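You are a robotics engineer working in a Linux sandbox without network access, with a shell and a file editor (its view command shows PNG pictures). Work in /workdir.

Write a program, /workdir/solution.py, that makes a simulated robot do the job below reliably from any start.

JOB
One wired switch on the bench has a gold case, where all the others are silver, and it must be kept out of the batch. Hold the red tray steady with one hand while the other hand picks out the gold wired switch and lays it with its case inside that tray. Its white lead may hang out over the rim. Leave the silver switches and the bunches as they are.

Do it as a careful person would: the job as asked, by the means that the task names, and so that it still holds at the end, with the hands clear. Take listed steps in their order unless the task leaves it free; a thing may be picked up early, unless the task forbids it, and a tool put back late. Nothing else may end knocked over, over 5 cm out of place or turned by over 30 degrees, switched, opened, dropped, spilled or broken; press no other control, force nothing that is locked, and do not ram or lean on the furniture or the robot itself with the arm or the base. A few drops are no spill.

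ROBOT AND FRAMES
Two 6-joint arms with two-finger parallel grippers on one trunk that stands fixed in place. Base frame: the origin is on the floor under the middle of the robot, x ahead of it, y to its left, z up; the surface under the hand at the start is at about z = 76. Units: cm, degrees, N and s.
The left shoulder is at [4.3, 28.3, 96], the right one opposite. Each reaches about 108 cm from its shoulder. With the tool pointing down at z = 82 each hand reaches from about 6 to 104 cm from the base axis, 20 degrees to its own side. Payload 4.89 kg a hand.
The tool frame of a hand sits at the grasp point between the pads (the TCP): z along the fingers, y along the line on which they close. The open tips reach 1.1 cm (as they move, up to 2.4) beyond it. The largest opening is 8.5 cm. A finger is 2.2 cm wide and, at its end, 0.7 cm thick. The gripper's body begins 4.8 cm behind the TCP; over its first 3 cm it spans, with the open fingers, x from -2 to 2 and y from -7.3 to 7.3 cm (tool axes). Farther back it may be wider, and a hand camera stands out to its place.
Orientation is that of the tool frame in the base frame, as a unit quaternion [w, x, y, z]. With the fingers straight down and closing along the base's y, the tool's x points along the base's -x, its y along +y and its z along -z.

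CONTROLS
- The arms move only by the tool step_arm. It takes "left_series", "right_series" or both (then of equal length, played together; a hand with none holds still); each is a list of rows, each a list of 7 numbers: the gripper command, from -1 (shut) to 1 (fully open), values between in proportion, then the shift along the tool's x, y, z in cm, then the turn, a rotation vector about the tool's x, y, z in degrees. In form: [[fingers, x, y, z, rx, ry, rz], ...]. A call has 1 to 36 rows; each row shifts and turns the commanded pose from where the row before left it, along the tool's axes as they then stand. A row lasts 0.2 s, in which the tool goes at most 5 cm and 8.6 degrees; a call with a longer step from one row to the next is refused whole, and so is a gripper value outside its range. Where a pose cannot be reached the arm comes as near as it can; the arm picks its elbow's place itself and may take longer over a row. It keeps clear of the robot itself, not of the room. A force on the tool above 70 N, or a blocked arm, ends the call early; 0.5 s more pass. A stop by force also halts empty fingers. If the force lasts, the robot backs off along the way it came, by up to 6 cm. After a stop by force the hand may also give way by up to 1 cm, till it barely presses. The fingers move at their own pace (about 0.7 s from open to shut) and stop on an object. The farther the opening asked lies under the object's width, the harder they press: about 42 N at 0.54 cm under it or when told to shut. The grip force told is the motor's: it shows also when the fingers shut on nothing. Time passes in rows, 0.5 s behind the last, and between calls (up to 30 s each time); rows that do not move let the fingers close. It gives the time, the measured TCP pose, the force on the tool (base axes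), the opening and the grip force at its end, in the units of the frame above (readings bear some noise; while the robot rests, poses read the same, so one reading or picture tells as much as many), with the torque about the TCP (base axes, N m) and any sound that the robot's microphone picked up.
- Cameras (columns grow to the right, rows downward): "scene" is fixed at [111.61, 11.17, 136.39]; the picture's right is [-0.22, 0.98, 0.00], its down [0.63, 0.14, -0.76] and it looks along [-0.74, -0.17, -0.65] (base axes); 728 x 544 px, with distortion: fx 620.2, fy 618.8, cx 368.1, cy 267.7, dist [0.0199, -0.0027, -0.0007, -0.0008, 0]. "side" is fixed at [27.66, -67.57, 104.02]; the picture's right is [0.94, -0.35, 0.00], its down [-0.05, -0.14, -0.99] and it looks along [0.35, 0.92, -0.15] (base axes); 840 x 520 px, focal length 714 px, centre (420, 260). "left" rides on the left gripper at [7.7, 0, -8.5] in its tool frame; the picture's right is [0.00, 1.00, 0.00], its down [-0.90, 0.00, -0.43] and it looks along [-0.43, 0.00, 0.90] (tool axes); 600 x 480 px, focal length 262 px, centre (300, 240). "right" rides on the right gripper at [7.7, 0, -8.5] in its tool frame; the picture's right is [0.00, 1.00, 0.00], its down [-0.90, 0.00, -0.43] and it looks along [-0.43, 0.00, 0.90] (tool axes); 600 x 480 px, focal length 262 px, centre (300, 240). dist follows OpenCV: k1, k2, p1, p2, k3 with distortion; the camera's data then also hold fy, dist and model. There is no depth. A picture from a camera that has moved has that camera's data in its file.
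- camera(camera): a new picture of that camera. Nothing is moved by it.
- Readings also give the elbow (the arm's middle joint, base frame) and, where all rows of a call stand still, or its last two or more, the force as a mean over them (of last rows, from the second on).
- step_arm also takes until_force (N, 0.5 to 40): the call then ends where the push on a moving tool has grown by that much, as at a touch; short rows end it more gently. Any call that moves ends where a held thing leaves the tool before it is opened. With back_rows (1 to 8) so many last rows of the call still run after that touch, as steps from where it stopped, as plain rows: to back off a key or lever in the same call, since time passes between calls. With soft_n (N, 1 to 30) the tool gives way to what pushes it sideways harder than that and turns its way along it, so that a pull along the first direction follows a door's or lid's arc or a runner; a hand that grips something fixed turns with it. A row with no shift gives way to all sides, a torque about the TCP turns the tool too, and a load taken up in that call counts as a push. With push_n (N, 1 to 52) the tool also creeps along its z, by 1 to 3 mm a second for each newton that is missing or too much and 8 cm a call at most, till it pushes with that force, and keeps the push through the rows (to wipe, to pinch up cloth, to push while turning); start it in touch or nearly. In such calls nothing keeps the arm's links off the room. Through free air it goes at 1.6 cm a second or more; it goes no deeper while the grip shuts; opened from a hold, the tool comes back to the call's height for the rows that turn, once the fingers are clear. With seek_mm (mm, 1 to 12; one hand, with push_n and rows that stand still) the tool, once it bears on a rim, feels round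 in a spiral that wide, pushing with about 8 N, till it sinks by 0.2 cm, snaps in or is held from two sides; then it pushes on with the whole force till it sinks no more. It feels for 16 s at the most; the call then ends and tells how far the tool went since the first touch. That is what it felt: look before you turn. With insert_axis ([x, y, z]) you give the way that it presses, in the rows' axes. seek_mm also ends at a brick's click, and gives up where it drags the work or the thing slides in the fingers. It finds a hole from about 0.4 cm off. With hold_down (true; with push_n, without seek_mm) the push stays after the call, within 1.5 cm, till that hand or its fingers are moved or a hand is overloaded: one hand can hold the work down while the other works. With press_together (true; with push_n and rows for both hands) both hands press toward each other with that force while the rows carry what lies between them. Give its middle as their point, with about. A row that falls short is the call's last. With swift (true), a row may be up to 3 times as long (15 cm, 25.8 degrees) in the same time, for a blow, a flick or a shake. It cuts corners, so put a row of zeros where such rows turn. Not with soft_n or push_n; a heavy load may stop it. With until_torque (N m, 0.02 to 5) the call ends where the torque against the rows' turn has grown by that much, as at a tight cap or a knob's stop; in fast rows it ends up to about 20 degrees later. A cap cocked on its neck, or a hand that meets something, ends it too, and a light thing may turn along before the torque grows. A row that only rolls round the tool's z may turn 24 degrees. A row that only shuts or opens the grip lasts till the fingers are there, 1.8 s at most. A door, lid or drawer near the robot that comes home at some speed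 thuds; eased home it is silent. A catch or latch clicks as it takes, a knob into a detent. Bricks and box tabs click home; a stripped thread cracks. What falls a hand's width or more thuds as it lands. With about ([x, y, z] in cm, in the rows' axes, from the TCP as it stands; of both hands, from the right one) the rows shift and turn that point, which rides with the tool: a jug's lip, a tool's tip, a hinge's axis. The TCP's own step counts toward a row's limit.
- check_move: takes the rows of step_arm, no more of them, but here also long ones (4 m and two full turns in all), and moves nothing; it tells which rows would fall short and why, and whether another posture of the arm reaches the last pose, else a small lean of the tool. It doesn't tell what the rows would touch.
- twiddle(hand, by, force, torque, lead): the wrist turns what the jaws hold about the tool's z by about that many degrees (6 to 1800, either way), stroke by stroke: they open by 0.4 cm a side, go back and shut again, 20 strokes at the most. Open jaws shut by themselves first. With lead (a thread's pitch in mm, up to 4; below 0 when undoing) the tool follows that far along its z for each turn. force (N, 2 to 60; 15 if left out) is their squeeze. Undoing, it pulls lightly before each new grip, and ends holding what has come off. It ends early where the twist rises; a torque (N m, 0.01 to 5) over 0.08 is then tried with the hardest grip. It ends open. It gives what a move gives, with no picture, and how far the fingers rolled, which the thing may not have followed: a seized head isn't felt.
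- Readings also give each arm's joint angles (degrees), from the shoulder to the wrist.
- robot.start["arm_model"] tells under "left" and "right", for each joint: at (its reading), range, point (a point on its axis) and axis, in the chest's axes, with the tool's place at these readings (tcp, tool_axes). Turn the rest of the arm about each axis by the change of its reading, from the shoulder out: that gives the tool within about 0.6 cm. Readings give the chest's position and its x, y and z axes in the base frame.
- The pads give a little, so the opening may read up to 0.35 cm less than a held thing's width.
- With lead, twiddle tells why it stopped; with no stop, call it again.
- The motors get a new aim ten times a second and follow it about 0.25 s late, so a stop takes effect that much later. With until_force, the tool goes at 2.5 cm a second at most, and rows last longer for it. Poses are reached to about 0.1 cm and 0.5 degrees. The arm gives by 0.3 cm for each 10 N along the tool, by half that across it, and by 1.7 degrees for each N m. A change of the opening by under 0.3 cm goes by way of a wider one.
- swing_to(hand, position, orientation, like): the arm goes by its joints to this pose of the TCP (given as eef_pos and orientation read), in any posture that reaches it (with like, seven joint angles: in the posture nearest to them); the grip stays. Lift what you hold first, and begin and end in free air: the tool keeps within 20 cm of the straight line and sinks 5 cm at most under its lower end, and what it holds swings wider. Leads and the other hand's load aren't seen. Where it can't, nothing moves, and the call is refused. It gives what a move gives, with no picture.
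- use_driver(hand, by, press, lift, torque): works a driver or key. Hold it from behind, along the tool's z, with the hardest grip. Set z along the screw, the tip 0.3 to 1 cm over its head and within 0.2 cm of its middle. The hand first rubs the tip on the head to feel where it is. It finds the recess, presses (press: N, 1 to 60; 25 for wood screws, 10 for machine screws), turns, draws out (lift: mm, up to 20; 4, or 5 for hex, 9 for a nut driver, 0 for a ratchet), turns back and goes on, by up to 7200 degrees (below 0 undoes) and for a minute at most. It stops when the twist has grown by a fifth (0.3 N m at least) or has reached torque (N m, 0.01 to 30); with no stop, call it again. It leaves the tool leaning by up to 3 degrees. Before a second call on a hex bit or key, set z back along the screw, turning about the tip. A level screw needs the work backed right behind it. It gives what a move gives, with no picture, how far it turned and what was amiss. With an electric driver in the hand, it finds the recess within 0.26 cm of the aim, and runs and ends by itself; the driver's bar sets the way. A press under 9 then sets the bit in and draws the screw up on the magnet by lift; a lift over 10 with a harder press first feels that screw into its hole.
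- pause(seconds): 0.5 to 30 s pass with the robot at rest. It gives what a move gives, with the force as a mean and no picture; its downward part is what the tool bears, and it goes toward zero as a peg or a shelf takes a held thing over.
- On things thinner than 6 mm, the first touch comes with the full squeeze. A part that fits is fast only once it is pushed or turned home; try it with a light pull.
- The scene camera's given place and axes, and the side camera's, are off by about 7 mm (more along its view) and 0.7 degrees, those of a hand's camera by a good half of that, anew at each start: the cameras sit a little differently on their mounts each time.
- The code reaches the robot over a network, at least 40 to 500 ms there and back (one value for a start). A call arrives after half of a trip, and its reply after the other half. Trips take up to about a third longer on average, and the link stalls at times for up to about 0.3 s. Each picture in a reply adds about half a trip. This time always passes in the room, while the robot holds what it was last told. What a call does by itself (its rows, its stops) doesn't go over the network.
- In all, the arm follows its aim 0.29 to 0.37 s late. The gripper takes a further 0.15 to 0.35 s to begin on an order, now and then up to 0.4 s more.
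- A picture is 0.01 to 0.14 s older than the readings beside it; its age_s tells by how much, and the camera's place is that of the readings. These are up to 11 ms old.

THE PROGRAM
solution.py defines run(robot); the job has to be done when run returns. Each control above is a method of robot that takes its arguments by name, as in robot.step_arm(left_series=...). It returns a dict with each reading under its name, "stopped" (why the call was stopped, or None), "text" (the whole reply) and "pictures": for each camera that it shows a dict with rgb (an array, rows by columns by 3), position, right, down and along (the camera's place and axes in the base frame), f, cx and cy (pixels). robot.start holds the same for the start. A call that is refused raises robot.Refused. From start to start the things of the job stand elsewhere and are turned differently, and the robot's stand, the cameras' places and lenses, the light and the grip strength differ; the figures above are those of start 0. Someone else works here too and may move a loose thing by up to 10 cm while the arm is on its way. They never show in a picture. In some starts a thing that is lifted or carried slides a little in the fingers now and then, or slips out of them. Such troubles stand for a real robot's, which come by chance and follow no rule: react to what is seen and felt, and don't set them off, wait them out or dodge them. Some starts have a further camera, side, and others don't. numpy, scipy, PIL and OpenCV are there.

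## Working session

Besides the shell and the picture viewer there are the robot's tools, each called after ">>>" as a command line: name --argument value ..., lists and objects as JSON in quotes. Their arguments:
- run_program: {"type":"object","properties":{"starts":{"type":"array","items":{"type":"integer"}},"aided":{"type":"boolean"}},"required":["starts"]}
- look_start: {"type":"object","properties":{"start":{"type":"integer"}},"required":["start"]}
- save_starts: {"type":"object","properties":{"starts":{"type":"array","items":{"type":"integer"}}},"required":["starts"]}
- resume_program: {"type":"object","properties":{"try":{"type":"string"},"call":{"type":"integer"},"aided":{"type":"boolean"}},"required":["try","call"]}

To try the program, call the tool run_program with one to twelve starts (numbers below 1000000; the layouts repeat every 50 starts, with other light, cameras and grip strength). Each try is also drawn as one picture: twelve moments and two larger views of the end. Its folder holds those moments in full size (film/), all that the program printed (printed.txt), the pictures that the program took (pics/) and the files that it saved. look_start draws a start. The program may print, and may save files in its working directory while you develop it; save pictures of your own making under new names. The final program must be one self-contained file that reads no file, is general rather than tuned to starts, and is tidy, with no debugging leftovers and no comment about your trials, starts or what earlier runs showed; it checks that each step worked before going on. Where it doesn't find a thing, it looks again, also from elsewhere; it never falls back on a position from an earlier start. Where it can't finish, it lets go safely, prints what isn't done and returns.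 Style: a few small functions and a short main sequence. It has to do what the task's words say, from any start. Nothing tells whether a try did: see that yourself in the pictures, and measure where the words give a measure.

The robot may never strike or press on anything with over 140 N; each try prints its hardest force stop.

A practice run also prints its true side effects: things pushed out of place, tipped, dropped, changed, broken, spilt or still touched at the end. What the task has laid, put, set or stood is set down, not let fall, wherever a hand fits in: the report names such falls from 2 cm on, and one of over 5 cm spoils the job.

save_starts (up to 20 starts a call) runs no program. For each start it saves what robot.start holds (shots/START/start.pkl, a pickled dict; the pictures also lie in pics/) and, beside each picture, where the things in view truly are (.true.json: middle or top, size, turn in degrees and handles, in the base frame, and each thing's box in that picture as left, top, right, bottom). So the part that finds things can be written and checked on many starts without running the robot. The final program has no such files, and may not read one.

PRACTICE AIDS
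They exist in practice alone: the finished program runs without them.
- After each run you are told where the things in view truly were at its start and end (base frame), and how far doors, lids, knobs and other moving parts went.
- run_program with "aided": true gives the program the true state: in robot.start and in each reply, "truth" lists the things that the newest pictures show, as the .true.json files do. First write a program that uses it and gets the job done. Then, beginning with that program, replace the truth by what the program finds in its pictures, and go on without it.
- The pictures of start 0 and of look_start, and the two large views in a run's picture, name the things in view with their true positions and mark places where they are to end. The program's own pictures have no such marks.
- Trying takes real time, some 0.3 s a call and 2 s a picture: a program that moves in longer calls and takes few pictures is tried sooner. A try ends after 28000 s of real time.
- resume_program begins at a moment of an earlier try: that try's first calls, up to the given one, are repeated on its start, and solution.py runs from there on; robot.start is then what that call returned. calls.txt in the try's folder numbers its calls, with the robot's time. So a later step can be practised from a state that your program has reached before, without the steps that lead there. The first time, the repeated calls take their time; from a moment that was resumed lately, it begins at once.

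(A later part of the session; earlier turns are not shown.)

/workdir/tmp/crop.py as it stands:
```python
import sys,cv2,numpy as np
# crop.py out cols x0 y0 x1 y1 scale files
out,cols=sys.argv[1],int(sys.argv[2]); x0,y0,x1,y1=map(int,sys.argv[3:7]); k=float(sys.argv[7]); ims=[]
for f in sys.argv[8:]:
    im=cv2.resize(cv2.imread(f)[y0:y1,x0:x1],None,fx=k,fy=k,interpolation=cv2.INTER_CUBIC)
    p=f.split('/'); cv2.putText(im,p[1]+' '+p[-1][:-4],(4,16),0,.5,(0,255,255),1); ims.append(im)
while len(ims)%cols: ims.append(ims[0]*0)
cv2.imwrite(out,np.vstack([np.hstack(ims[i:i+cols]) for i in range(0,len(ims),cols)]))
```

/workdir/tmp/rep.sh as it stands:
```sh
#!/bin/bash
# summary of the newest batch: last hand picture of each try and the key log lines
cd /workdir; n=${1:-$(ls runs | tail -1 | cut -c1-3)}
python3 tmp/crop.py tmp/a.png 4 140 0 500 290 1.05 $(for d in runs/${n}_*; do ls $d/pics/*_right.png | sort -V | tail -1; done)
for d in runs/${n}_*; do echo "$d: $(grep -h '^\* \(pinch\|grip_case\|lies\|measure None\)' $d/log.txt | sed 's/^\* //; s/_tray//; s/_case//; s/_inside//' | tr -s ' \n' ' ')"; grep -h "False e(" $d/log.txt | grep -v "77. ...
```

>>> run_program --starts '[13,0,3,6,14,16,17,18]' --aided true

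```text
start 13: the program ran to its end; ended at 73 s after 43 calls; force stops 0; side effects: none; picture: runs/019_start13/film.png
truly, at the start (base frame, cm): wired switch middle [70.2, 9.8, 76.4], turned 18.0 degrees; parts tray middle [61.3, 4.0, 78.0], turned -90.0 degrees; red parts tray top [61.3, 4.0, 76.3], turned -90.0 degrees; wired switch middle [67.8, -15.4, 87.0], turned -100.0 degrees; wired switch middle [68.1, -16.3, 86.2], turned -76.0 degrees; wired switch middle [69.6, -20.6, 85.8], turned -72.0 degrees; wired switch middle [66.4, -30.1, 84.3], turned -47.0 degrees; wired switch middle [73.6, -15.2, 85.7], turned -75.0 degrees; wired switch middle [75.1, -18.5, 85.8], turned -91.0 degrees; wired switch middle [67.7, -25.0, 80.5], turned -159.0 degrees; wired switch middle [70.6, -13.1, 82.6], turned -93.0 degrees; wired switch middle [66.0, -18.7, 78.9], turned -81.0 degrees; wired switch middle [69.7, -12.5, 81.6], turned -105.0 degrees; wired switch middle [75.6, -13.9, 84.9], turned -109.0 degrees; steel case middle [61.7, -26.9, 76.4], turned -110.0 degrees; steel case middle [63.3, -18.7, 76.4], turned -106.0 degrees
truly, at the end (base frame, cm): wired switch middle [62.2, 2.6, 76.9], turned 23.0 degrees; parts tray middle [61.0, 4.0, 78.0], turned -91.0 degrees; red parts tray top [61.0, 4.0, 76.3], turned -91.0 degrees; wired switch middle [66.4, -30.1, 84.3], turned -47.0 degrees; wired switch middle [69.6, -20.6, 85.8], turned -72.0 degrees; wired switch middle [67.8, -15.4, 87.0], turned -100.0 degrees; wired switch middle [68.2, -16.2, 86.2], turned -76.0 degrees; wired switch middle [67.7, -25.0, 80.5], turned -159.0 degrees; wired switch middle [57.4, 29.3, 76.9], turned -103.0 degrees; wired switch middle [75.1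, -18.5, 85.8], turned -91.0 degrees; wired switch middle [63.8, 23.8, 77.2], turned -153.0 degrees; steel case middle [61.7, -26.9, 76.4], turned -110.0 degrees; wired switch middle [73.6, -15.2, 85.7], turned -75.0 degrees; wired switch middle [58.0, 22.7, 76.4], turned -89.0 degrees; wired switch middle [66.0, -18.7, 78.9], turned -81.0 degrees; wired switch middle [57.9, 19.5, 77.2], turned -148.0 degrees
The gold switch lies with its case in the red tray.

start 0: the program ran to its end; ended at 81 s after 43 calls; force stops 0; side effects: none; picture: runs/019_start0/film.png
truly, at the start (base frame, cm): wired switch middle [75.9, 6.5, 76.4], turned 119.0 degrees; parts tray middle [56.2, -1.0, 78.0], turned -90.0 degrees; red parts tray top [56.2, -1.0, 76.3], turned -90.0 degrees; wired switch middle [62.8, -20.4, 87.0], turned -100.0 degrees; wired switch middle [63.1, -21.3, 86.2], turned -76.0 degrees; wired switch middle [64.6, -25.6, 85.8], turned -72.0 degrees; wired switch middle [68.6, -20.2, 85.7], turned -75.0 degrees; wired switch middle [70.1, -23.5, 85.8], turned -91.0 degrees; wired switch middle [70.6, -18.9, 84.9], turned -109.0 degrees; wired switch middle [58.8, 18.8, 77.2], turned -153.0 degrees; wired switch middle [65.6, -18.1, 82.6], turned -93.0 degrees; wired switch middle [71.5, -17.4, 84.3], turned -88.0 degrees; wired switch middle [61.4, -35.1, 84.3], turned -47.0 degrees; wired switch middle [64.7, -17.5, 81.6], turned -105.0 degrees; wired switch middle [52.4, 24.3, 76.9], turned -103.0 degrees; wired switch middle [56.2, 14.9, 76.9], turned -65.0 degrees
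truly, at the end (base frame, cm): wired switch middle [57.1, -3.0, 76.8], turned 119.0 degrees; parts tray middle [56.1, -1.0, 78.0], turned -90.0 degrees; red parts tray top [56.1, -1.0, 76.3], turned -90.0 degrees; wired switch middle [64.6, -25.7, 85.8], turned -72.0 degrees; wired switch middle [61.4, -35.1, 84.2], turned -47.0 degrees; wired switch middle [62.8, -20.4, 87.0], turned -101.0 degrees; wired switch middle [63.2, -21.3, 86.2], turned -75.0 degrees; wired switch middle [70.1, -23.5, 85.8], turned -90.0 degrees; wired switch middle [62.7, -30.0, 80.5], turned -159.0 degrees; wired switch middle [68.6, -20.2, 85.6], turned -75.0 degrees; wired switch middle [70.6, -18.9, 84.9], turned -109.0 degrees; wired switch middle [61.2, -23.7, 78.9], turned -81.0 degrees; wired switch middle [65.6, -18.1, 82.6], turned -93.0 degrees; switch bunch middle [76.4, -29.1, 82.1], turned -90.0 degrees; white sleeve bunch middle [77.5, -34.2, 82.2], turned -88.0 degrees; switch lead middle [75.4, -24.1, 84.1]
The gold switch lies with its case in the red tray.

start 3: the program ran to its end; ended at 76 s after 41 calls; force stops 0; side effects: none; picture: runs/019_start3/film.png
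truly, at the start (base frame, cm): wired switch middle [74.1, 0.6, 76.4], turned -47.0 degrees; parts tray middle [56.2, -1.0, 78.0], turned -90.0 degrees; red parts tray top [56.2, -1.0, 76.3], turned -90.0 degrees; wired switch middle [62.7, -20.4, 87.0], turned -100.0 degrees; wired switch middle [63.1, -21.2, 86.2], turned -76.0 degrees; wired switch middle [64.6, -25.6, 85.8], turned -72.0 degrees; wired switch middle [68.6, -20.2, 85.7], turned -75.0 degrees; wired switch middle [52.9, 14.5, 77.2], turned -148.0 degrees; wired switch middle [56.2, 14.9, 76.9], turned -65.0 degrees; wired switch middle [58.8, 18.8, 77.2], turned -153.0 degrees; wired switch middle [53.0, 17.7, 76.4], turned -89.0 degrees; wired switch middle [65.6, -18.1, 82.6], turned -93.0 degrees; wired switch middle [70.1, -23.5, 85.8], turned -91.0 degrees; wired switch middle [57.5, 11.1, 76.9], turned -60.0 degrees; wired switch middle [61.4, -35.1, 84.3], turned -47.0 degrees; wired switch middle [64.7, -17.5, 81.6], turned -105.0 degrees
truly, at the end (base frame, cm): wired switch middle [56.7, -3.6, 77.0], turned -35.0 degrees; parts tray middle [56.4, -1.0, 78.0], turned -90.0 degrees; red parts tray top [56.4, -1.0, 76.3], turned -90.0 degrees; wired switch middle [61.4, -35.1, 84.2], turned -47.0 degrees; wired switch middle [64.6, -25.7, 85.8], turned -73.0 degrees; wired switch middle [62.8, -20.4, 87.0], turned -101.0 degrees; wired switch middle [63.2, -21.3, 86.2], turned -75.0 degrees; wired switch middle [70.1, -23.5, 85.8], turned -90.0 degrees; wired switch middle [62.7, -30.0, 80.5], turned -159.0 degrees; wired switch middle [68.6, -20.2, 85.6], turned -75.0 degrees; wired switch middle [70.6, -18.9, 84.9], turned -109.0 degrees; wired switch middle [65.6, -18.1, 82.6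], turned -93.0 degrees; switch bunch middle [76.4, -29.1, 82.1], turned -90.0 degrees; wired switch middle [61.2, -23.7, 78.9], turned -81.0 degrees; white sleeve bunch middle [77.5, -34.2, 82.2], turned -88.0 degrees; switch lead middle [75.4, -24.1, 84.1]
The gold switch lies with its case in the red tray.

start 6: the program ran to its end; ended at 68 s after 41 calls; force stops 0; side effects: none; picture: runs/019_start6/film.png
truly, at the start (base frame, cm): wired switch middle [63.8, 1.2, 76.4], turned 14.0 degrees; parts tray middle [51.2, -6.0, 78.0], turned -90.0 degrees; red parts tray top [51.2, -6.0, 76.3], turned -90.0 degrees; wired switch middle [57.8, -25.4, 87.0], turned -100.0 degrees; wired switch middle [58.1, -26.2, 86.2], turned -76.0 degrees; wired switch middle [59.6, -30.6, 85.8], turned -72.0 degrees; wired switch middle [63.6, -25.2, 85.7], turned -75.0 degrees; wired switch middle [65.1, -28.5, 85.8], turned -91.0 degrees; wired switch middle [65.6, -23.9, 84.9], turned -109.0 degrees; wired switch middle [60.6, -23.1, 82.6], turned -93.0 degrees; wired switch middle [56.4, -40.1, 84.3], turned -47.0 degrees; wired switch middle [66.5, -22.4, 84.3], turned -88.0 degrees; wired switch middle [59.7, -22.5, 81.6], turned -105.0 degrees; wired switch middle [57.7, -35.0, 80.5], turned -159.0 degrees; switch lead middle [70.4, -29.1, 84.1]; switch lead middle [71.4, -27.8, 84.5]
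truly, at the end (base frame, cm): wired switch middle [52.3, -7.9, 77.0], turned 28.0 degrees; parts tray middle [51.1, -6.0, 78.0], turned -90.0 degrees; red parts tray top [51.1, -6.0, 76.3], turned -90.0 degrees; wired switch middle [59.6, -30.6, 85.8], turned -72.0 degrees; wired switch middle [57.8, -25.4, 87.0], turned -100.0 degrees; wired switch middle [58.2, -26.2, 86.2], turned -76.0 degrees; wired switch middle [65.1, -28.5, 85.8], turned -91.0 degrees; wired switch middle [63.6, -25.2, 85.7], turned -75.0 degrees; wired switch middle [65.6, -23.9, 84.9], turned -109.0 degrees; wired switch middle [56.4, -40.1, 84.3], turned -47.0 degrees; switch lead middle [70.4, -29.1, 84.1]; switch lead middle [71.4, -27.8, 84.5]; wired switch middle [66.5, -22.4, 84.3], turned -88.0 degrees; wired switch middle [60.6, -23.1, 82.6], turned -93.0 degrees; wired switch middle [57.7, -35.0, 80.5], turned -159.0 degrees; switch bunch middle [71.3, -34.1, 82.1], turned -90.0 degrees
The gold switch lies with its case in the red tray.

start 14: the program ran to its end; ended at 70 s after 41 calls; force stops 0; side effects: none; picture: runs/019_start14/film.png
truly, at the start (base frame, cm): wired switch middle [72.6, 2.2, 76.4], turned -34.0 degrees; parts tray middle [61.2, -1.0, 78.0], turned -90.0 degrees; red parts tray top [61.2, -1.0, 76.3], turned -90.0 degrees; wired switch middle [67.8, -20.4, 87.0], turned -100.0 degrees; wired switch middle [68.1, -21.3, 86.2], turned -76.0 degrees; wired switch middle [69.6, -25.7, 85.8], turned -72.0 degrees; wired switch middle [66.4, -35.1, 84.3], turned -47.0 degrees; wired switch middle [67.7, -30.0, 80.5], turned -159.0 degrees; wired switch middle [66.0, -23.7, 78.9], turned -81.0 degrees; wired switch middle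 [73.6, -20.2, 85.7], turned -75.0 degrees; wired switch middle [75.1, -23.5, 85.8], turned -91.0 degrees; steel case middle [61.7, -31.9, 76.4], turned -110.0 degrees; wired switch middle [70.6, -18.1, 82.6], turned -93.0 degrees; steel case middle [63.3, -23.7, 76.4], turned -106.0 degrees; wired switch middle [69.7, -17.5, 81.6], turned -105.0 degrees; clear sleeve middle [75.5, 33.5, 76.1]
truly, at the end (base frame, cm): wired switch middle [61.8, -3.3, 76.9], turned -15.0 degrees; parts tray middle [61.2, -1.0, 78.0], turned -90.0 degrees; red parts tray top [61.2, -1.0, 76.3], turned -90.0 degrees; wired switch middle [66.4, -35.1, 84.2], turned -47.0 degrees; wired switch middle [69.6, -25.7, 85.8], turned -72.0 degrees; wired switch middle [67.8, -20.4, 87.0], turned -101.0 degrees; wired switch middle [68.2, -21.3, 86.2], turned -75.0 degrees; wired switch middle [67.7, -30.0, 80.5], turned -159.0 degrees; wired switch middle [75.1, -23.6, 85.8], turned -90.0 degrees; wired switch middle [73.6, -20.2, 85.7], turned -75.0 degrees; wired switch middle [66.2, -23.7, 78.9], turned -81.0 degrees; steel case middle [61.7, -31.9, 76.4], turned -110.0 degrees; wired switch middle [70.6, -18.1, 82.6], turned -93.0 degrees; wired switch middle [57.4, 24.3, 76.9], turned -103.0 degrees; wired switch middle [75.6, -18.9, 84.9], turned -109.0 degrees; wired switch middle [69.7, -17.5, 81.6], turned -105.0 degrees
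The gold switch lies with its case in the red tray.

start 16: the program ran to its end; ended at 74 s after 41 calls; force stops 0; side effects: none; picture: runs/019_start16/film.png
truly, at the start (base frame, cm): wired switch middle [74.1, 10.8, 76.4], turned 136.0 degrees; parts tray middle [61.3, 4.0, 78.0], turned -90.0 degrees; red parts tray top [61.3, 4.0, 76.3], turned -90.0 degrees; wired switch middle [69.6, -20.6, 85.8], turned -72.0 degrees; wired switch middle [67.8, -15.4, 87.0], turned -100.0 degrees; wired switch middle [68.1, -16.3, 86.2], turned -76.0 degrees; wired switch middle [75.1, -18.5, 85.8], turned -91.0 degrees; wired switch middle [66.4, -30.1, 84.3], turned -47.0 degrees; wired switch middle [73.6, -15.2, 85.7], turned -75.0 degrees; wired switch middle [67.7, -25.0, 80.5], turned -159.0 degrees; wired switch middle [75.6, -13.9, 84.9], turned -109.0 degrees; wired switch middle [70.6, -13.1, 82.6], turned -93.0 degrees; switch lead middle [80.4, -19.1, 84.1]; wired switch middle [76.5, -12.4, 84.3], turned -88.0 degrees; switch lead middle [81.4, -17.8, 84.5]; switch bunch middle [81.3, -24.1, 82.1], turned -90.0 degrees
truly, at the end (base frame, cm): wired switch middle [62.4, 2.4, 77.1], turned 145.0 degrees; parts tray middle [61.3, 4.1, 78.0], turned -90.0 degrees; red parts tray top [61.3, 4.1, 76.3], turned -90.0 degrees; wired switch middle [66.4, -30.1, 84.2], turned -47.0 degrees; wired switch middle [69.6, -20.7, 85.8], turned -72.0 degrees; wired switch middle [67.8, -15.4, 87.0], turned -100.0 degrees; wired switch middle [68.2, -16.3, 86.2], turned -75.0 degrees; wired switch middle [67.7, -25.0, 80.5], turned -159.0 degrees; wired switch middle [57.4, 29.3, 76.9], turned -103.0 degrees; wired switch middle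 [75.1, -18.5, 85.8], turned -90.0 degrees; steel case middle [61.7, -26.9, 76.4], turned -110.0 degrees; wired switch middle [63.8, 23.8, 77.2], turned -153.0 degrees; wired switch middle [73.6, -15.2, 85.6], turned -75.0 degrees; wired switch middle [66.1, -18.7, 78.9], turned -81.0 degrees; wired switch middle [58.0, 22.7, 76.4], turned -89.0 degrees; wired switch middle [57.9, 19.5, 77.2], turned -148.0 degrees
The gold switch lies with its case in the red tray.

start 17: the program ran to its end; ended at 82 s after 41 calls; force stops 0; side effects: none; picture: runs/019_start17/film.png
truly, at the start (base frame, cm): wired switch middle [75.5, 1.8, 76.4], turned -63.0 degrees; parts tray middle [56.2, -1.0, 78.0], turned -90.0 degrees; red parts tray top [56.2, -1.0, 76.3], turned -90.0 degrees; wired switch middle [62.8, -20.4, 87.0], turned -100.0 degrees; wired switch middle [63.1, -21.3, 86.2], turned -76.0 degrees; wired switch middle [64.6, -25.6, 85.8], turned -72.0 degrees; wired switch middle [68.6, -20.2, 85.7], turned -75.0 degrees; wired switch middle [70.1, -23.5, 85.8], turned -91.0 degrees; wired switch middle [70.6, -18.9, 84.9], turned -109.0 degrees; wired switch middle [65.6, -18.1, 82.6], turned -93.0 degrees; wired switch middle [61.4, -35.1, 84.3], turned -47.0 degrees; wired switch middle [71.5, -17.4, 84.3], turned -88.0 degrees; wired switch middle [64.7, -17.5, 81.6], turned -105.0 degrees; wired switch middle [73.0, -13.0, 84.9], turned -87.0 degrees; wired switch middle [62.7, -30.0, 80.5], turned -159.0 degrees; switch lead middle [75.4, -24.1, 84.1]
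truly, at the end (base frame, cm): wired switch middle [56.8, -4.2, 77.0], turned -38.0 degrees; parts tray middle [56.3, -1.0, 78.0], turned -90.0 degrees; red parts tray top [56.3, -1.0, 76.3], turned -90.0 degrees; wired switch middle [64.6, -25.7, 85.8], turned -73.0 degrees; wired switch middle [61.4, -35.1, 84.2], turned -47.0 degrees; wired switch middle [62.8, -20.4, 87.0], turned -100.0 degrees; wired switch middle [63.2, -21.3, 86.2], turned -75.0 degrees; wired switch middle [70.1, -23.5, 85.8], turned -90.0 degrees; wired switch middle [62.7, -30.0, 80.5], turned -159.0 degrees; wired switch middle [68.6, -20.2, 85.6], turned -75.0 degrees; wired switch middle [70.6, -18.9, 84.9], turned -109.0 degrees; wired switch middle [65.6, -18.1, 82.6], turned -93.0 degrees; wired switch middle [61.1, -23.7, 78.9], turned -81.0 degrees; switch bunch middle [76.4, -29.1, 82.1], turned -90.0 degrees; switch lead middle [75.4, -24.1, 84.1]; white sleeve bunch middle [77.5, -34.2, 82.2], turned -88.0 degrees
The gold switch lies with its case in the red tray.

start 18: the program ran to its end; ended at 75 s after 43 calls; force stops 0; side effects: none; picture: runs/019_start18/film.png
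truly, at the start (base frame, cm): wired switch middle [76.7, 7.1, 76.4], turned -100.0 degrees; parts tray middle [61.3, 4.0, 78.0], turned -90.0 degrees; red parts tray top [61.3, 4.0, 76.3], turned -90.0 degrees; wired switch middle [67.8, -15.4, 87.0], turned -100.0 degrees; wired switch middle [68.1, -16.3, 86.2], turned -76.0 degrees; wired switch middle [69.6, -20.6, 85.8], turned -72.0 degrees; wired switch middle [66.4, -30.1, 84.3], turned -47.0 degrees; wired switch middle [66.0, -18.7, 78.9], turned -81.0 degrees; wired switch middle [67.7, -25.0, 80.5], turned -159.0 degrees; wired switch middle [73.6, -15.2, 85.7], turned -75.0 degrees; wired switch middle [70.6, -13.1, 82.6], turned -93.0 degrees; wired switch middle [69.7, -12.5, 81.6], turned -105.0 degrees; wired switch middle [75.1, -18.5, 85.8], turned -91.0 degrees; steel case middle [63.3, -18.7, 76.4], turned -106.0 degrees; steel case middle [64.1, -14.1, 76.9], turned -104.0 degrees; steel case middle [61.7, -26.9, 76.4], turned -110.0 degrees
truly, at the end (base frame, cm): wired switch middle [60.8, 1.5, 76.9], turned -88.0 degrees; parts tray middle [61.4, 4.0, 78.0], turned -90.0 degrees; red parts tray top [61.4, 4.0, 76.3], turned -90.0 degrees; wired switch middle [66.4, -30.1, 84.2], turned -47.0 degrees; wired switch middle [69.6, -20.7, 85.8], turned -73.0 degrees; wired switch middle [67.8, -15.4, 87.0], turned -100.0 degrees; wired switch middle [68.2, -16.3, 86.2], turned -75.0 degrees; wired switch middle [67.7, -25.0, 80.5], turned -159.0 degrees; wired switch middle [57.4, 29.3, 76.9], turned -103.0 degrees; wired switch middle [75.1, -18.5, 85.8], turned -90.0 degrees; steel case middle [61.7, -26.9, 76.4], turned -110.0 degrees; wired switch middle [63.8, 23.8, 77.2], turned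 -153.0 degrees; wired switch middle [73.6, -15.2, 85.6], turned -75.0 degrees; wired switch middle [58.0, 22.7, 76.4], turned -89.0 degrees; wired switch middle [66.1, -18.7, 78.9], turned -81.0 degrees; wired switch middle [57.9, 19.5, 77.2], turned -148.0 degrees
The gold switch lies with its case in the red tray.
```

```bash
cd /workdir && tmp/rep.sh 019; grep -h "ERR wired" runs/019_*/log.txt | sed 's/.*ERR//'
```

```text
runs/019_start0: pinch True grip True lies True lies True 
runs/019_start13: pinch True grip True lies True lies True 
runs/019_start14: pinch True grip True lies True lies True 
runs/019_start16: pinch True grip True lies True lies True 
runs/019_start17: pinch True grip True lies True lies True 
runs/019_start18: pinch True grip True lies True lies True 
runs/019_start3: pinch True grip True lies True lies True 
runs/019_start6: pinch True grip True lies True lies True 
 wired switch -0.02,-0.14 yaw -3 tilt 0
 wired switch 0.03,-0.05 yaw 2 tilt 0
 wired switch 0.04,-0.10 yaw -1 tilt 0
 wired switch -0.09,0.11 yaw -1 tilt 0
 wired switch -0.02,0.01 yaw -0 tilt 0
 wired switch 0.20,0.20 yaw -0 tilt 0
 wired switch 0.10,0.10 yaw -0 tilt 0
 wired switch 0.09,0.07 yaw 0 tilt 0
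```

View /workdir/tmp/a.png

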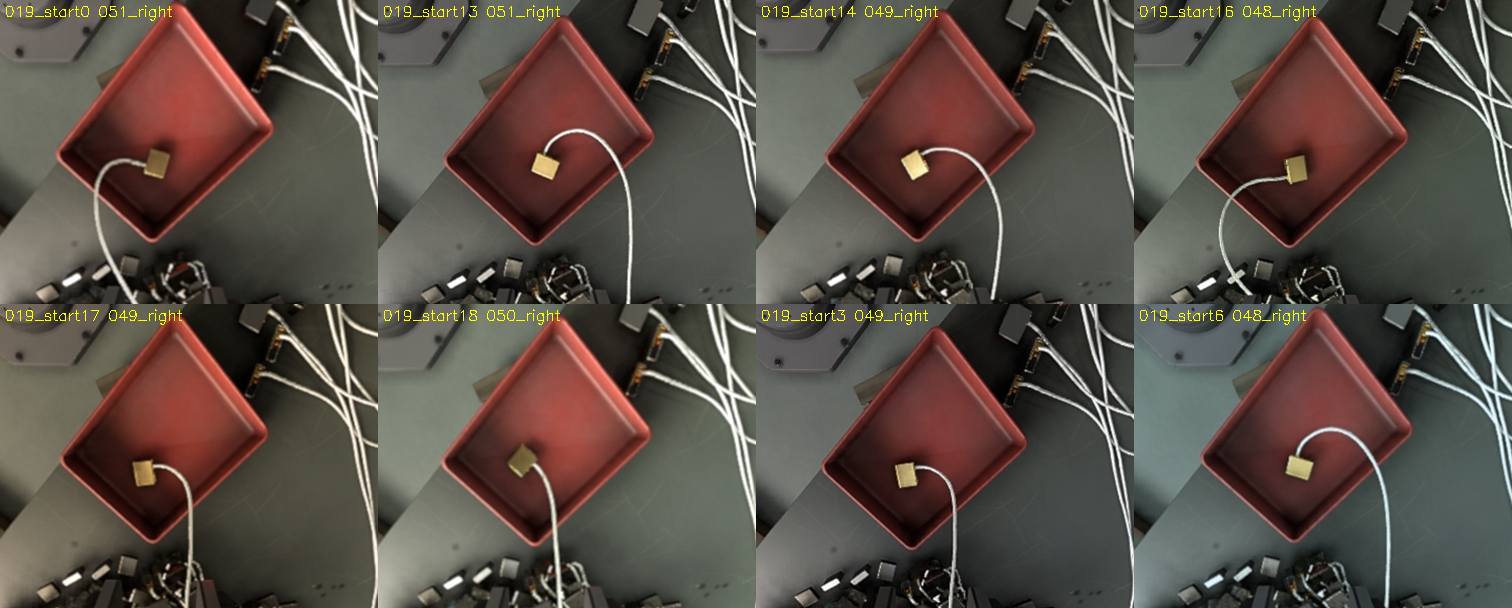

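```bash
cd /workdir && for d in runs/019_*; do echo $d $(grep -h "^\* measure" $d/log.txt | cut -c11-26); done; grep -l "left the tool" runs/*/log.txt; ls runs | wc -l
```

```text
runs/019_start0 P(56.14,-0.84 ya P(75.88,6.36 yaw
runs/019_start13 P(61.16,4.12 yaw P(70.23,9.75 yaw
runs/019_start14 P(61.17,-0.97 ya P(72.64,2.10 yaw
runs/019_start16 P(61.39,4.26 yaw P(74.01,10.91 ya
runs/019_start17 P(56.27,-0.79 ya P(75.48,1.81 yaw
runs/019_start18 P(61.41,4.16 yaw P(76.90,7.30 yaw
runs/019_start3 P(56.36,-0.86 ya P(74.20,0.70 yaw
runs/019_start6 P(51.26,-5.98 ya P(63.89,1.27 yaw
runs/018_start13/log.txt
51
```

>>> run_program --starts '[20,22,24,26,28,29,52,69]' --aided true

```text
start 20: the program ran to its end; ended at 74 s after 43 calls; force stops 0; side effects: none; picture: runs/020_start20/film.png
truly, at the start (base frame, cm): wired switch middle [69.5, 7.0, 76.4], turned 58.0 degrees; parts tray middle [51.2, -1.0, 78.0], turned -90.0 degrees; red parts tray top [51.2, -1.0, 76.3], turned -90.0 degrees; wired switch middle [57.8, -20.4, 87.0], turned -100.0 degrees; wired switch middle [58.1, -21.2, 86.2], turned -76.0 degrees; wired switch middle [59.6, -25.6, 85.8], turned -72.0 degrees; wired switch middle [63.6, -20.2, 85.7], turned -75.0 degrees; wired switch middle [65.1, -23.5, 85.8], turned -91.0 degrees; wired switch middle [65.6, -18.9, 84.9], turned -109.0 degrees; wired switch middle [60.6, -18.1, 82.6], turned -93.0 degrees; wired switch middle [66.5, -17.4, 84.3], turned -88.0 degrees; wired switch middle [59.7, -17.5, 81.6], turned -105.0 degrees; wired switch middle [68.0, -13.0, 84.9], turned -87.0 degrees; wired switch middle [62.9, -12.9, 81.9], turned -106.0 degrees; wired switch middle [56.4, -35.1, 84.3], turned -47.0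 degrees; wired switch middle [63.0, -13.0, 81.1], turned -112.0 degrees
truly, at the end (base frame, cm): wired switch middle [49.8, -5.2, 77.9], turned 176.0 degrees; parts tray middle [51.3, -1.0, 78.0], turned -90.0 degrees; red parts tray top [51.3, -1.0, 76.3], turned -90.0 degrees; wired switch middle [59.6, -25.6, 85.8], turned -72.0 degrees; wired switch middle [56.4, -35.1, 84.3], turned -47.0 degrees; wired switch middle [65.1, -23.5, 85.8], turned -91.0 degrees; wired switch middle [57.8, -20.4, 87.0], turned -100.0 degrees; wired switch middle [58.2, -21.2, 86.2], turned -76.0 degrees; wired switch middle [63.6, -20.2, 85.7], turned -75.0 degrees; wired switch middle [57.7, -30.0, 80.5], turned -159.0 degrees; switch bunch middle [71.4, -29.1, 82.1], turned -90.0 degrees; white sleeve bunch middle [72.5, -34.2, 82.2], turned -87.0 degrees; switch lead middle [70.4, -24.1, 84.1]; wired switch middle [65.6, -18.9, 84.9], turned -109.0 degrees; switch lead middle [71.4, -22.8, 84.5]; switch lead middle [73.8, -24.6, 84.3]
The gold switch lies with its case in the red tray.

start 22: the program ran to its end; ended at 86 s after 41 calls; force stops 0; side effects: none; picture: runs/020_start22/film.png
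truly, at the start (base frame, cm): wired switch middle [75.3, 3.0, 76.4], turned 171.0 degrees; parts tray middle [56.2, -1.0, 78.0], turned -90.0 degrees; red parts tray top [56.2, -1.0, 76.3], turned -90.0 degrees; wired switch middle [70.1, -23.5, 85.8], turned -91.0 degrees; wired switch middle [64.6, -25.6, 85.8], turned -72.0 degrees; wired switch middle [62.8, -20.4, 87.0], turned -100.0 degrees; wired switch middle [68.6, -20.2, 85.7], turned -75.0 degrees; wired switch middle [63.1, -21.2, 86.2], turned -76.0 degrees; wired switch middle [70.6, -18.9, 84.9], turned -109.0 degrees; switch lead middle [75.4, -24.1, 84.1]; switch lead middle [76.4, -22.8, 84.5]; wired switch middle [71.5, -17.4, 84.3], turned -88.0 degrees; switch lead middle [78.8, -24.6, 84.3]; wired switch middle [65.6, -18.1, 82.6], turned -93.0 degrees; switch lead middle [80.7, -22.6, 85.0]; switch bunch middle [76.3, -29.1, 82.1], turned -90.0 degrees
truly, at the end (base frame, cm): wired switch middle [57.0, -2.5, 77.2], turned 172.0 degrees; parts tray middle [56.7, -1.0, 78.0], turned -90.0 degrees; red parts tray top [56.7, -1.0, 76.3], turned -90.0 degrees; wired switch middle [64.6, -25.7, 85.8], turned -73.0 degrees; wired switch middle [61.4, -35.1, 84.2], turned -47.0 degrees; wired switch middle [62.8, -20.4, 87.0], turned -101.0 degrees; wired switch middle [63.2, -21.3, 86.2], turned -75.0 degrees; wired switch middle [70.1, -23.5, 85.8], turned -90.0 degrees; wired switch middle [62.7, -30.0, 80.5], turned -159.0 degrees; wired switch middle [68.6, -20.2, 85.6], turned -75.0 degrees; wired switch middle [70.6, -18.9, 84.9], turned -109.0 degrees; wired switch middle [65.6, -18.1, 82.6], turned -93.0 degrees; wired switch middle [61.2, -23.7, 78.9], turned -81.0 degrees; switch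 bunch middle [76.4, -29.1, 82.1], turned -90.0 degrees; switch lead middle [75.4, -24.1, 84.1]; white sleeve bunch middle [77.5, -34.2, 82.2], turned -88.0 degrees
The gold switch lies with its case in the red tray.

start 24: the program ran to its end; ended at 77 s after 45 calls; force stops 0; side effects: none; picture: runs/020_start24/film.png
truly, at the start (base frame, cm): wired switch middle [70.3, -4.3, 76.4], turned -81.0 degrees; parts tray middle [56.2, -6.0, 78.0], turned -90.0 degrees; red parts tray top [56.2, -6.0, 76.3], turned -90.0 degrees; wired switch middle [62.8, -25.4, 87.0], turned -100.0 degrees; wired switch middle [63.1, -26.2, 86.2], turned -76.0 degrees; wired switch middle [64.6, -30.6, 85.8], turned -72.0 degrees; wired switch middle [61.4, -40.1, 84.3], turned -47.0 degrees; wired switch middle [68.6, -25.2, 85.7], turned -75.0 degrees; wired switch middle [70.1, -28.5, 85.8], turned -91.0 degrees; wired switch middle [65.6, -23.1, 82.6], turned -93.0 degrees; wired switch middle [62.7, -35.0, 80.5], turned -159.0 degrees; wired switch middle [61.0, -28.7, 78.9], turned -81.0 degrees; wired switch middle [64.7, -22.5, 81.6], turned -105.0 degrees; wired switch middle [70.6, -23.9, 84.9], turned -109.0 degrees; steel case middle [58.3, -28.7, 76.4], turned -106.0 degrees; steel case middle [59.1, -24.1, 76.9], turned -104.0 degrees
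truly, at the end (base frame, cm): wired switch middle [56.4, -8.4, 77.1], turned -61.0 degrees; parts tray middle [56.5, -5.9, 78.0], turned -90.0 degrees; red parts tray top [56.5, -5.9, 76.3], turned -90.0 degrees; wired switch middle [62.8, -25.4, 87.0], turned -101.0 degrees; wired switch middle [64.6, -30.7, 85.8], turned -73.0 degrees; wired switch middle [63.2, -26.2, 86.2], turned -75.0 degrees; wired switch middle [70.1, -28.5, 85.8], turned -90.0 degrees; wired switch middle [61.4, -40.1, 84.2], turned -47.0 degrees; wired switch middle [68.6, -25.2, 85.6], turned -75.0 degrees; wired switch middle [70.6, -23.9, 84.9], turned -109.0 degrees; wired switch middle [62.7, -35.0, 80.5], turned -159.0 degrees; wired switch middle [65.6, -23.1, 82.6], turned -93.0 degrees; wired switch middle [64.7, -22.5, 81.6], turned -105.0 degrees; wired switch middle [71.5, -22.4, 84.3], turned -88.0 degrees; wired switch middle [61.2, -28.7, 78.9], turned -81.0 degrees; switch lead middle [75.4, -29.1, 84.1]
The gold switch lies with its case in the red tray.

start 26: the program ran to its end; ended at 80 s after 45 calls; force stops 0; side effects: none; picture: runs/020_start26/film.png
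truly, at the start (base frame, cm): wired switch middle [68.5, 1.5, 76.4], turned -117.0 degrees; parts tray middle [56.2, -1.0, 78.0], turned -90.0 degrees; red parts tray top [56.2, -1.0, 76.3], turned -90.0 degrees; wired switch middle [64.6, -25.6, 85.8], turned -72.0 degrees; wired switch middle [62.8, -20.4, 87.0], turned -100.0 degrees; wired switch middle [63.1, -21.3, 86.2], turned -76.0 degrees; wired switch middle [61.4, -35.1, 84.3], turned -47.0 degrees; wired switch middle [70.1, -23.5, 85.8], turned -91.0 degrees; wired switch middle [68.6, -20.2, 85.7], turned -75.0 degrees; wired switch middle [62.7, -30.0, 80.5], turned -159.0 degrees; wired switch middle [70.6, -18.9, 84.9], turned -109.0 degrees; wired switch middle [65.6, -18.1, 82.6], turned -93.0 degrees; switch lead middle [75.4, -24.1, 84.1]; wired switch middle [71.5, -17.4, 84.3], turned -88.0 degrees; wired switch middle [61.0, -23.7, 78.9], turned -81.0 degrees; switch bunch middle [76.3, -29.1, 82.1], turned -90.0 degrees
truly, at the end (base frame, cm): wired switch middle [56.2, -3.6, 77.0], turned -103.0 degrees; parts tray middle [56.5, -1.0, 78.0], turned -90.0 degrees; red parts tray top [56.5, -1.0, 76.3], turned -90.0 degrees; wired switch middle [64.6, -25.7, 85.8], turned -73.0 degrees; wired switch middle [61.4, -35.1, 84.3], turned -47.0 degrees; wired switch middle [62.8, -20.4, 87.0], turned -101.0 degrees; wired switch middle [63.2, -21.3, 86.2], turned -75.0 degrees; wired switch middle [70.1, -23.5, 85.8], turned -90.0 degrees; wired switch middle [62.7, -30.0, 80.5], turned -159.0 degrees; wired switch middle [68.6, -20.2, 85.6], turned -75.0 degrees; wired switch middle [70.6, -18.9, 84.9], turned -109.0 degrees; wired switch middle [65.6, -18.1, 82.6], turned -93.0 degrees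; wired switch middle [61.2, -23.7, 78.9], turned -81.0 degrees; switch bunch middle [76.4, -29.1, 82.1], turned -90.0 degrees; switch lead middle [75.4, -24.1, 84.1]; white sleeve bunch middle [77.5, -34.2, 82.2], turned -88.0 degrees
The gold switch lies with its case in the red tray.

start 28: the program ran to its end; ended at 76 s after 45 calls; force stops 0; side effects: none; picture: runs/020_start28/film.png
truly, at the start (base frame, cm): wired switch middle [68.1, 9.6, 76.4], turned -144.0 degrees; parts tray middle [56.3, 4.0, 78.0], turned -90.0 degrees; red parts tray top [56.3, 4.0, 76.3], turned -90.0 degrees; wired switch middle [62.8, -15.4, 87.0], turned -100.0 degrees; wired switch middle [63.1, -16.3, 86.2], turned -76.0 degrees; wired switch middle [64.6, -20.6, 85.8], turned -72.0 degrees; wired switch middle [68.6, -15.2, 85.7], turned -75.0 degrees; wired switch middle [65.6, -13.1, 82.6], turned -93.0 degrees; wired switch middle [70.1, -18.5, 85.8], turned -91.0 degrees; wired switch middle [64.7, -12.5, 81.6], turned -105.0 degrees; wired switch middle [70.6, -13.9, 84.9], turned -109.0 degrees; wired switch middle [61.4, -30.1, 84.3], turned -47.0 degrees; switch lead middle [74.8, 28.4, 76.5]; wired switch middle [61.0, -18.7, 78.9], turned -81.0 degrees; switch lead middle [74.6, 27.5, 76.4]; clear sleeve middle [70.5, 38.5, 76.1]
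truly, at the end (base frame, cm): wired switch middle [56.1, 3.9, 76.8], turned -144.0 degrees; parts tray middle [56.3, 4.0, 78.0], turned -90.0 degrees; red parts tray top [56.3, 4.0, 76.3], turned -90.0 degrees; wired switch middle [61.4, -30.1, 84.2], turned -47.0 degrees; wired switch middle [64.6, -20.7, 85.8], turned -73.0 degrees; wired switch middle [63.2, -16.3, 86.2], turned -75.0 degrees; wired switch middle [62.8, -15.4, 87.0], turned -101.0 degrees; wired switch middle [62.7, -25.0, 80.5], turned -159.0 degrees; wired switch middle [70.1, -18.6, 85.8], turned -90.0 degrees; wired switch middle [68.6, -15.2, 85.6], turned -75.0 degrees; white sleeve bunch middle [77.5, -29.2, 82.2], turned -88.0 degrees; switch bunch middle [76.4, -24.1, 82.1], turned -90.0 degrees; steel case middle [56.7, -26.9, 76.4], turned -110.0 degrees; wired switch middle [58.8, 23.8, 77.2], turned -153.0 degrees; wired switch middle [52.4, 29.3, 76.9], turned -103.0 degrees; wired switch middle [61.2, -18.7, 78.8], turned -81.0 degrees
The gold switch lies with its case in the red tray.

start 29: the program ran to its end; ended at 69 s after 41 calls; force stops 0; side effects: none; picture: runs/020_start29/film.png
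truly, at the start (base frame, cm): wired switch middle [72.4, 1.5, 76.4], turned -30.0 degrees; parts tray middle [61.2, -6.0, 78.0], turned -90.0 degrees; red parts tray top [61.2, -6.0, 76.3], turned -90.0 degrees; wired switch middle [67.8, -25.4, 87.0], turned -100.0 degrees; wired switch middle [57.4, 19.3, 76.9], turned -103.0 degrees; wired switch middle [68.1, -26.3, 86.2], turned -76.0 degrees; clear sleeve middle [74.4, 31.5, 76.1]; clear sleeve middle [74.1, 33.2, 76.1]; wired switch middle [63.8, 13.8, 77.2], turned -153.0 degrees; wired switch middle [69.6, -30.7, 85.8], turned -72.0 degrees; clear sleeve middle [75.5, 28.5, 76.1]; clear sleeve middle [66.2, 44.4, 76.1]; wired switch middle [58.0, 12.7, 76.4], turned -89.0 degrees; clear sleeve middle [72.1, 41.8, 76.1]; wired switch middle [73.6, -25.2, 85.7], turned -75.0 degrees; clear sleeve middle [78.2, 28.0, 76.1]
truly, at the end (base frame, cm): wired switch middle [61.8, -8.1, 77.0], turned -21.0 degrees; parts tray middle [61.1, -6.0, 78.0], turned -90.0 degrees; red parts tray top [61.1, -6.0, 76.3], turned -90.0 degrees; wired switch middle [67.8, -25.4, 87.0], turned -100.0 degrees; wired switch middle [68.2, -26.3, 86.2], turned -76.0 degrees; wired switch middle [69.6, -30.7, 85.8], turned -72.0 degrees; wired switch middle [66.4, -40.1, 84.3], turned -47.0 degrees; wired switch middle [73.6, -25.2, 85.7], turned -75.0 degrees; wired switch middle [75.1, -28.5, 85.8], turned -90.0 degrees; wired switch middle [67.7, -35.0, 80.5], turned -159.0 degrees; wired switch middle [70.6, -23.1, 82.6], turned -93.0 degrees; wired switch middle [66.1, -28.7, 78.9], turned -81.0 degrees; wired switch middle [69.7, -22.5, 81.6], turned -105.0 degrees; wired switch middle [75.6, -23.9, 84.9], turned -109.0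 degrees; steel case middle [63.3, -28.7, 76.4], turned -106.0 degrees; steel case middle [61.7, -36.9, 76.4], turned -110.0 degrees
The gold switch lies with its case in the red tray.

start 52: the program ran to its end; ended at 83 s after 43 calls; force stops 0; side effects: none; picture: runs/020_start52/film.png
truly, at the start (base frame, cm): wired switch middle [64.6, 8.5, 76.4], turned 101.0 degrees; parts tray middle [56.3, 4.0, 78.0], turned -90.0 degrees; red parts tray top [56.3, 4.0, 76.3], turned -90.0 degrees; wired switch middle [62.8, -15.4, 87.0], turned -100.0 degrees; wired switch middle [63.1, -16.3, 86.2], turned -76.0 degrees; wired switch middle [64.6, -20.6, 85.8], turned -72.0 degrees; wired switch middle [68.6, -15.2, 85.7], turned -75.0 degrees; wired switch middle [65.6, -13.1, 82.6], turned -93.0 degrees; wired switch middle [64.7, -12.5, 81.6], turned -105.0 degrees; wired switch middle [70.1, -18.5, 85.8], turned -91.0 degrees; wired switch middle [61.4, -30.1, 84.3], turned -47.0 degrees; wired switch middle [61.0, -18.7, 78.9], turned -81.0 degrees; wired switch middle [70.6, -13.9, 84.9], turned -109.0 degrees; wired switch middle [62.7, -25.0, 80.5], turned -159.0 degrees; steel case middle [59.1, -14.1, 76.9], turned -104.0 degrees; clear sleeve middle [70.5, 38.5, 76.1]
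truly, at the end (base frame, cm): wired switch middle [57.3, 2.1, 76.8], turned 105.0 degrees; parts tray middle [56.2, 4.0, 78.0], turned -90.0 degrees; red parts tray top [56.2, 4.0, 76.3], turned -90.0 degrees; wired switch middle [61.4, -30.1, 84.2], turned -47.0 degrees; wired switch middle [64.6, -20.7, 85.8], turned -72.0 degrees; wired switch middle [63.2, -16.3, 86.2], turned -75.0 degrees; wired switch middle [62.8, -15.4, 87.0], turned -101.0 degrees; wired switch middle [62.7, -25.0, 80.5], turned -159.0 degrees; wired switch middle [70.1, -18.5, 85.8], turned -90.0 degrees; white sleeve bunch middle [77.5, -29.2, 82.2], turned -87.0 degrees; wired switch middle [68.6, -15.2, 85.7], turned -75.0 degrees; switch bunch middle [76.4, -24.1, 82.1], turned -90.0 degrees; wired switch middle [58.8, 23.8, 77.2], turned -153.0 degrees; steel case middle [56.7, -26.9, 76.4], turned -110.0 degrees; wired switch middle [52.4, 29.3, 76.9], turned -103.0 degrees; wired switch middle [61.1, -18.7, 78.9], turned -81.0 degrees
The gold switch lies with its case in the red tray.

start 69: the program ran to its end; ended at 401 s after 252 calls; force stops 0; side effects: none; picture: runs/020_start69/film.png
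truly, at the start (base frame, cm): wired switch middle [59.9, 7.5, 76.4], turned 180.0 degrees; parts tray middle [51.2, -1.0, 78.0], turned -90.0 degrees; red parts tray top [51.2, -1.0, 76.3], turned -90.0 degrees; wired switch middle [57.8, -20.4, 87.0], turned -100.0 degrees; wired switch middle [59.6, -25.6, 85.8], turned -72.0 degrees; wired switch middle [58.1, -21.2, 86.2], turned -76.0 degrees; wired switch middle [65.1, -23.5, 85.8], turned -91.0 degrees; wired switch middle [63.6, -20.2, 85.7], turned -75.0 degrees; wired switch middle [65.6, -18.9, 84.9], turned -109.0 degrees; wired switch middle [66.5, -17.4, 84.3], turned -88.0 degrees; wired switch middle [60.6, -18.1, 82.6], turned -93.0 degrees; wired switch middle [56.4, -35.1, 84.3], turned -47.0 degrees; switch lead middle [70.4, -24.1, 84.1]; switch lead middle [71.4, -22.8, 84.5]; wired switch middle [59.7, -17.5, 81.6], turned -105.0 degrees; wired switch middle [57.7, -30.0, 80.5], turned -159.0 degrees
truly, at the end (base frame, cm): wired switch middle [51.6, -2.4, 77.0], turned -177.0 degrees; parts tray middle [51.7, -1.0, 78.0], turned -90.0 degrees; red parts tray top [51.7, -1.0, 76.3], turned -90.0 degrees; wired switch middle [59.6, -25.7, 85.8], turned -72.0 degrees; wired switch middle [56.4, -35.1, 84.2], turned -47.0 degrees; wired switch middle [57.8, -20.4, 87.0], turned -101.0 degrees; wired switch middle [65.1, -23.5, 85.8], turned -90.0 degrees; wired switch middle [58.2, -21.3, 86.2], turned -75.0 degrees; wired switch middle [63.6, -20.2, 85.7], turned -75.0 degrees; wired switch middle [57.7, -30.0, 80.5], turned -159.0 degrees; switch bunch middle [71.4, -29.1, 82.1], turned -90.0 degrees; white sleeve bunch middle [72.5, -34.2, 82.2], turned -88.0 degrees; switch lead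 middle [70.4, -24.1, 84.1]; wired switch middle [65.6, -18.9, 84.9], turned -109.0 degrees; switch lead middle [71.4, -22.8, 84.5]; switch lead middle [73.8, -24.6, 84.3]
The gold switch lies with its case in the red tray.
```

```bash
cd /workdir && tmp/rep.sh 020 | cut -c1-400; echo; sed -n 1,75p runs/020_start69/log.txt | cut -c1-170
```

```text
runs/020_start20: pinch True grip True lies True lies True 
runs/020_start22: pinch True grip True lies True lies True 
runs/020_start24: pinch True grip True lies True lies True 
runs/020_start26: pinch True grip True lies True lies True 
runs/020_start28: pinch True grip True lies True lies True 
runs/020_start29: pinch True grip True lies True lies True 
runs/020_start52: pinch True grip True lies True lies True 
runs/020_start69: pinch True grip False grip False grip False grip False grip False grip False lies False pinch True grip False grip False grip False grip False grip False grip False lies False pinch True grip True lies True lies True 

   fingers right 3.6 -> 3.63 
   r t2.9 (60.00,-32.00,102.00 yaw0 lean0) True e(0.12,-0.15,-0.27,0.0) w3.63 F1 j-4 
  see_tray P(54.65,-1.20 yaw-0 16.81x15.15 f0.84 m0.68) 
   l t6.4 (60.65,-1.20,97.00 yaw0 lean0) True e(-0.34,0.03,-0.08,0.0) w3.61 F1 j27 
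  see_tray P(51.87,-1.03 yaw0 14.86x11.64 f0.97 m0.84) 
   l t7.6 (57.87,-1.03,97.00 yaw0 lean0) True e(0.12,-0.06,0.18,0.0) w3.61 F1 j28 
  see_tray P(51.80,-1.06 yaw0 14.71x11.79 f0.97 m0.91) 
   l t11.0 (51.80,4.94,97.00 yaw90 lean0) True e(0.27,0.01,0.07,0.0) w3.61 F1 j116 
  see_tray P(51.48,-0.63 yaw0 14.79x11.71 f0.97 m0.78) 
* measure P(51.42,-1.01 yaw0 14.79x11.71 f0.97 m0.78) ERR parts tray 0.22,-0.01 yaw 0 tilt 0
   l t13.4 (45.57,2.69,87.00 yaw90 lean50) True e(-0.06,0.03,-0.11,-0.1) w3.61 F1 j106 
  see_tray P(51.04,-1.10 yaw2 14.74x11.66 f0.71 m1.21) 
   l t17.4 (45.57,2.69,79.80 yaw90 lean50) True e(-0.09,0.02,-0.16,-0.2) w3.61 F1 j105 
   fingers left 0 -> 0.29 
* pinch_tray True 
  see_case P(61.82,7.28 yaw180 3.00x2.50 f0.85 m0.27) 
   r t22.8 (66.06,3.04,92.00 yaw-45 lean0) True e(-0.22,0.12,-0.04,0.2) w3.63 F1 j72 
  see_case P(59.92,8.10 yaw180 2.43x2.00 f0.92 m0.03) 
   r t23.9 (64.17,3.86,92.00 yaw-45 lean0) True e(-0.01,-0.06,-0.05,-0.3) w3.63 F0 j73 
  see_case P(59.89,8.10 yaw180 2.43x1.93 f0.92 m0.03) 
   r t27.2 (55.64,3.86,92.00 yaw-135 lean0) True e(0.15,0.09,0.33,0.0) w3.63 F0 j166 
  see_case P(60.53,7.74 yaw180 2.50x1.93 f0.92 m0.09) 
* measure P(60.03,7.60 yaw180 2.50x1.93 f0.92 m0.09) ERR wired switch 0.13,0.10 yaw 0 tilt 0
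* first_free (60.31,8.61,78.30 yaw-90 lean22) 
   r t30.0 (60.31,8.61,92.00 yaw-90 lean22) True e(0.09,-0.01,0.21,0.0) w3.63 F1 j130 
   r t34.4 (60.31,8.61,82.90 yaw-90 lean22) True e(-0.02,0.02,-0.18,0.0) w3.63 F0 j130 
* grip_case False 
   fingers right 3.6 -> 3.63 
   r t36.9 (60.31,8.61,87.00 yaw-90 lean22) True e(-0.08,-0.04,0.03,0.0) w3.63 F1 j130 
   r t38.4 (60.31,8.61,97.00 yaw-90 lean22) True e(-0.14,0.20,-0.16,0.0) w3.63 F1 j131 
  see_case P(61.85,7.28 yaw0 2.93x2.64 f0.82 m0.28) 
   r t41.7 (66.09,3.04,92.00 yaw-45 lean0) True e(0.18,-0.20,0.13,0.1) w3.63 F1 j71 
  see_case P(59.92,8.14 yaw180 2.50x1.93 f0.95 m0.03) 
   r t42.8 (64.17,3.89,92.00 yaw-45 lean0) True e(0.12,-0.08,-0.03,0.1) w3.63 F1 j73 
  see_case P(59.92,8.14 yaw180 2.50x1.93 f0.89 m0.03) 
   r t46.1 (55.68,3.89,92.00 yaw-135 lean0) True e(-0.18,0.15,0.09,-0.3) w3.63 F1 j167 
  see_case P(60.57,7.67 yaw0 2.50x2.00 f0.90 m0.09) 
* measure P(60.01,7.58 yaw0 2.50x2.00 f0.90 m0.09) ERR wired switch 0.11,0.08 yaw 0 tilt 0
* first_free (60.29,8.63,78.30 yaw-90 lean23) 
   r t48.8 (60.29,8.63,92.00 yaw-90 lean23) True e(0.07,0.10,-0.21,0.2) w3.63 F1 j131 
   r t53.1 (60.29,8.63,82.90 yaw-90 lean23) True e(-0.11,-0.25,0.03,-0.1) w3.63 F0 j131 
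* grip_case False 
   fingers right 3.6 -> 3.63 
   r t55.6 (60.29,8.63,87.00 yaw-90 lean23) True e(0.29,0.07,0.23,-0.1) w3.63 F1 j131 
   r t57.1 (60.29,8.63,97.00 yaw-90 lean23) True e(-0.07,0.11,-0.16,-0.1) w3.63 F1 j131 
  see_case P(61.82,7.28 yaw180 3.00x2.64 f0.81 m0.29) 
   r t60.1 (66.06,3.04,92.00 yaw-45 lean0) True e(-0.15,-0.01,0.06,0.2) w3.63 F1 j72 
  see_case P(59.96,8.14 yaw180 2.50x1.93 f0.95 m0.02) 
   r t61.3 (64.20,3.89,92.00 yaw-45 lean0) True e(0.06,0.06,0.01,0.2) w3.63 F1 j73 
  see_case P(59.92,8.14 yaw180 2.43x1.93 f0.91 m0.03) 
   r t64.6 (55.68,3.89,92.00 yaw-135 lean0) True e(-0.10,-0.06,0.03,-0.1) w3.63 F1 j166 
  see_case P(60.49,7.71 yaw180 2.50x1.93 f0.93 m0.09) 
* measure P(59.99,7.64 yaw180 2.50x1.93 f0.93 m0.09) ERR wired switch 0.09,0.14 yaw 0 tilt 0
* first_free (60.27,8.64,78.30 yaw-90 lean22) 
   r t67.4 (60.27,8.64,92.00 yaw-90 lean22) True e(0.16,0.01,0.01,0.0) w3.63 F1 j130 
   r t71.8 (60.27,8.64,82.90 yaw-90 lean22) True e(0.10,0.01,-0.17,-0.1) w3.63 F1 j130 
* grip_case False 
   fingers right 3.6 -> 3.63 
   r t74.2 (60.27,8.64,87.00 yaw-90 lean22) True e(-0.26,-0.05,-0.03,-0.1) w3.63 F1 j130 
   r t75.9 (60.27,8.64,97.00 yaw-90 lean22) True e(0.22,0.07,0.24,0.0) w3.63 F0 j130 
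  see_case P(61.82,7.24 yaw180 3.00x2.57 f0.83 m0.25) 
   r t78.9 (66.06,3.00,92.00 yaw-45 lean0) True e(0.00,0.13,-0.15,-0.0) w3.63 F1 j72 
  see_case P(59.96,8.14 yaw180 2.50x2.00 f0.90 m0.03) 
   r t80.1 (64.20,3.89,92.00 yaw-45 lean0) True e(-0.01,-0.00,-0.06,0.3) w3.63 F1 j73 
  see_case P(59.92,8.14 yaw180 2.43x1.93 f0.92 m0.03) 
   r t83.4 (55.68,3.89,92.00 yaw-135 lean0) True e(-0.02,0.07,0.03,-0.4) w3.63 F1 j167 
  see_case P(60.53,7.74 yaw180 2.43x1.86 f0.94 m0.09) 
* measure P(60.03,7.64 yaw180 2.43x1.86 f0.94 m0.09) ERR wired switch 0.13,0.14 yaw 0 tilt 0
* first_free (60.30,8.61,78.30 yaw-90 lean21) 
   r t86.1 (60.30,8.61,92.00 yaw-90 lean21) True e(-0.09,-0.15,0.04,0.4) w3.63 F1 j130 
   r t90.5 (60.30,8.61,82.90 yaw-90 lean21) True e(-0.09,0.23,-0.03,-0.2) w3.63 F1 j130 
* grip_case False 
   fingers right 3.6 -> 3.63 
   r t92.9 (60.30,8.61,87.00 yaw-90 lean21) True e(0.04,-0.20,-0.11,-0.2) w3.63 F1 j130 
   r t94.4 (60.30,8.61,97.00 yaw-90 lean21) True e(0.01,0.02,0.16,0.5) w3.63 F1 j129 
```

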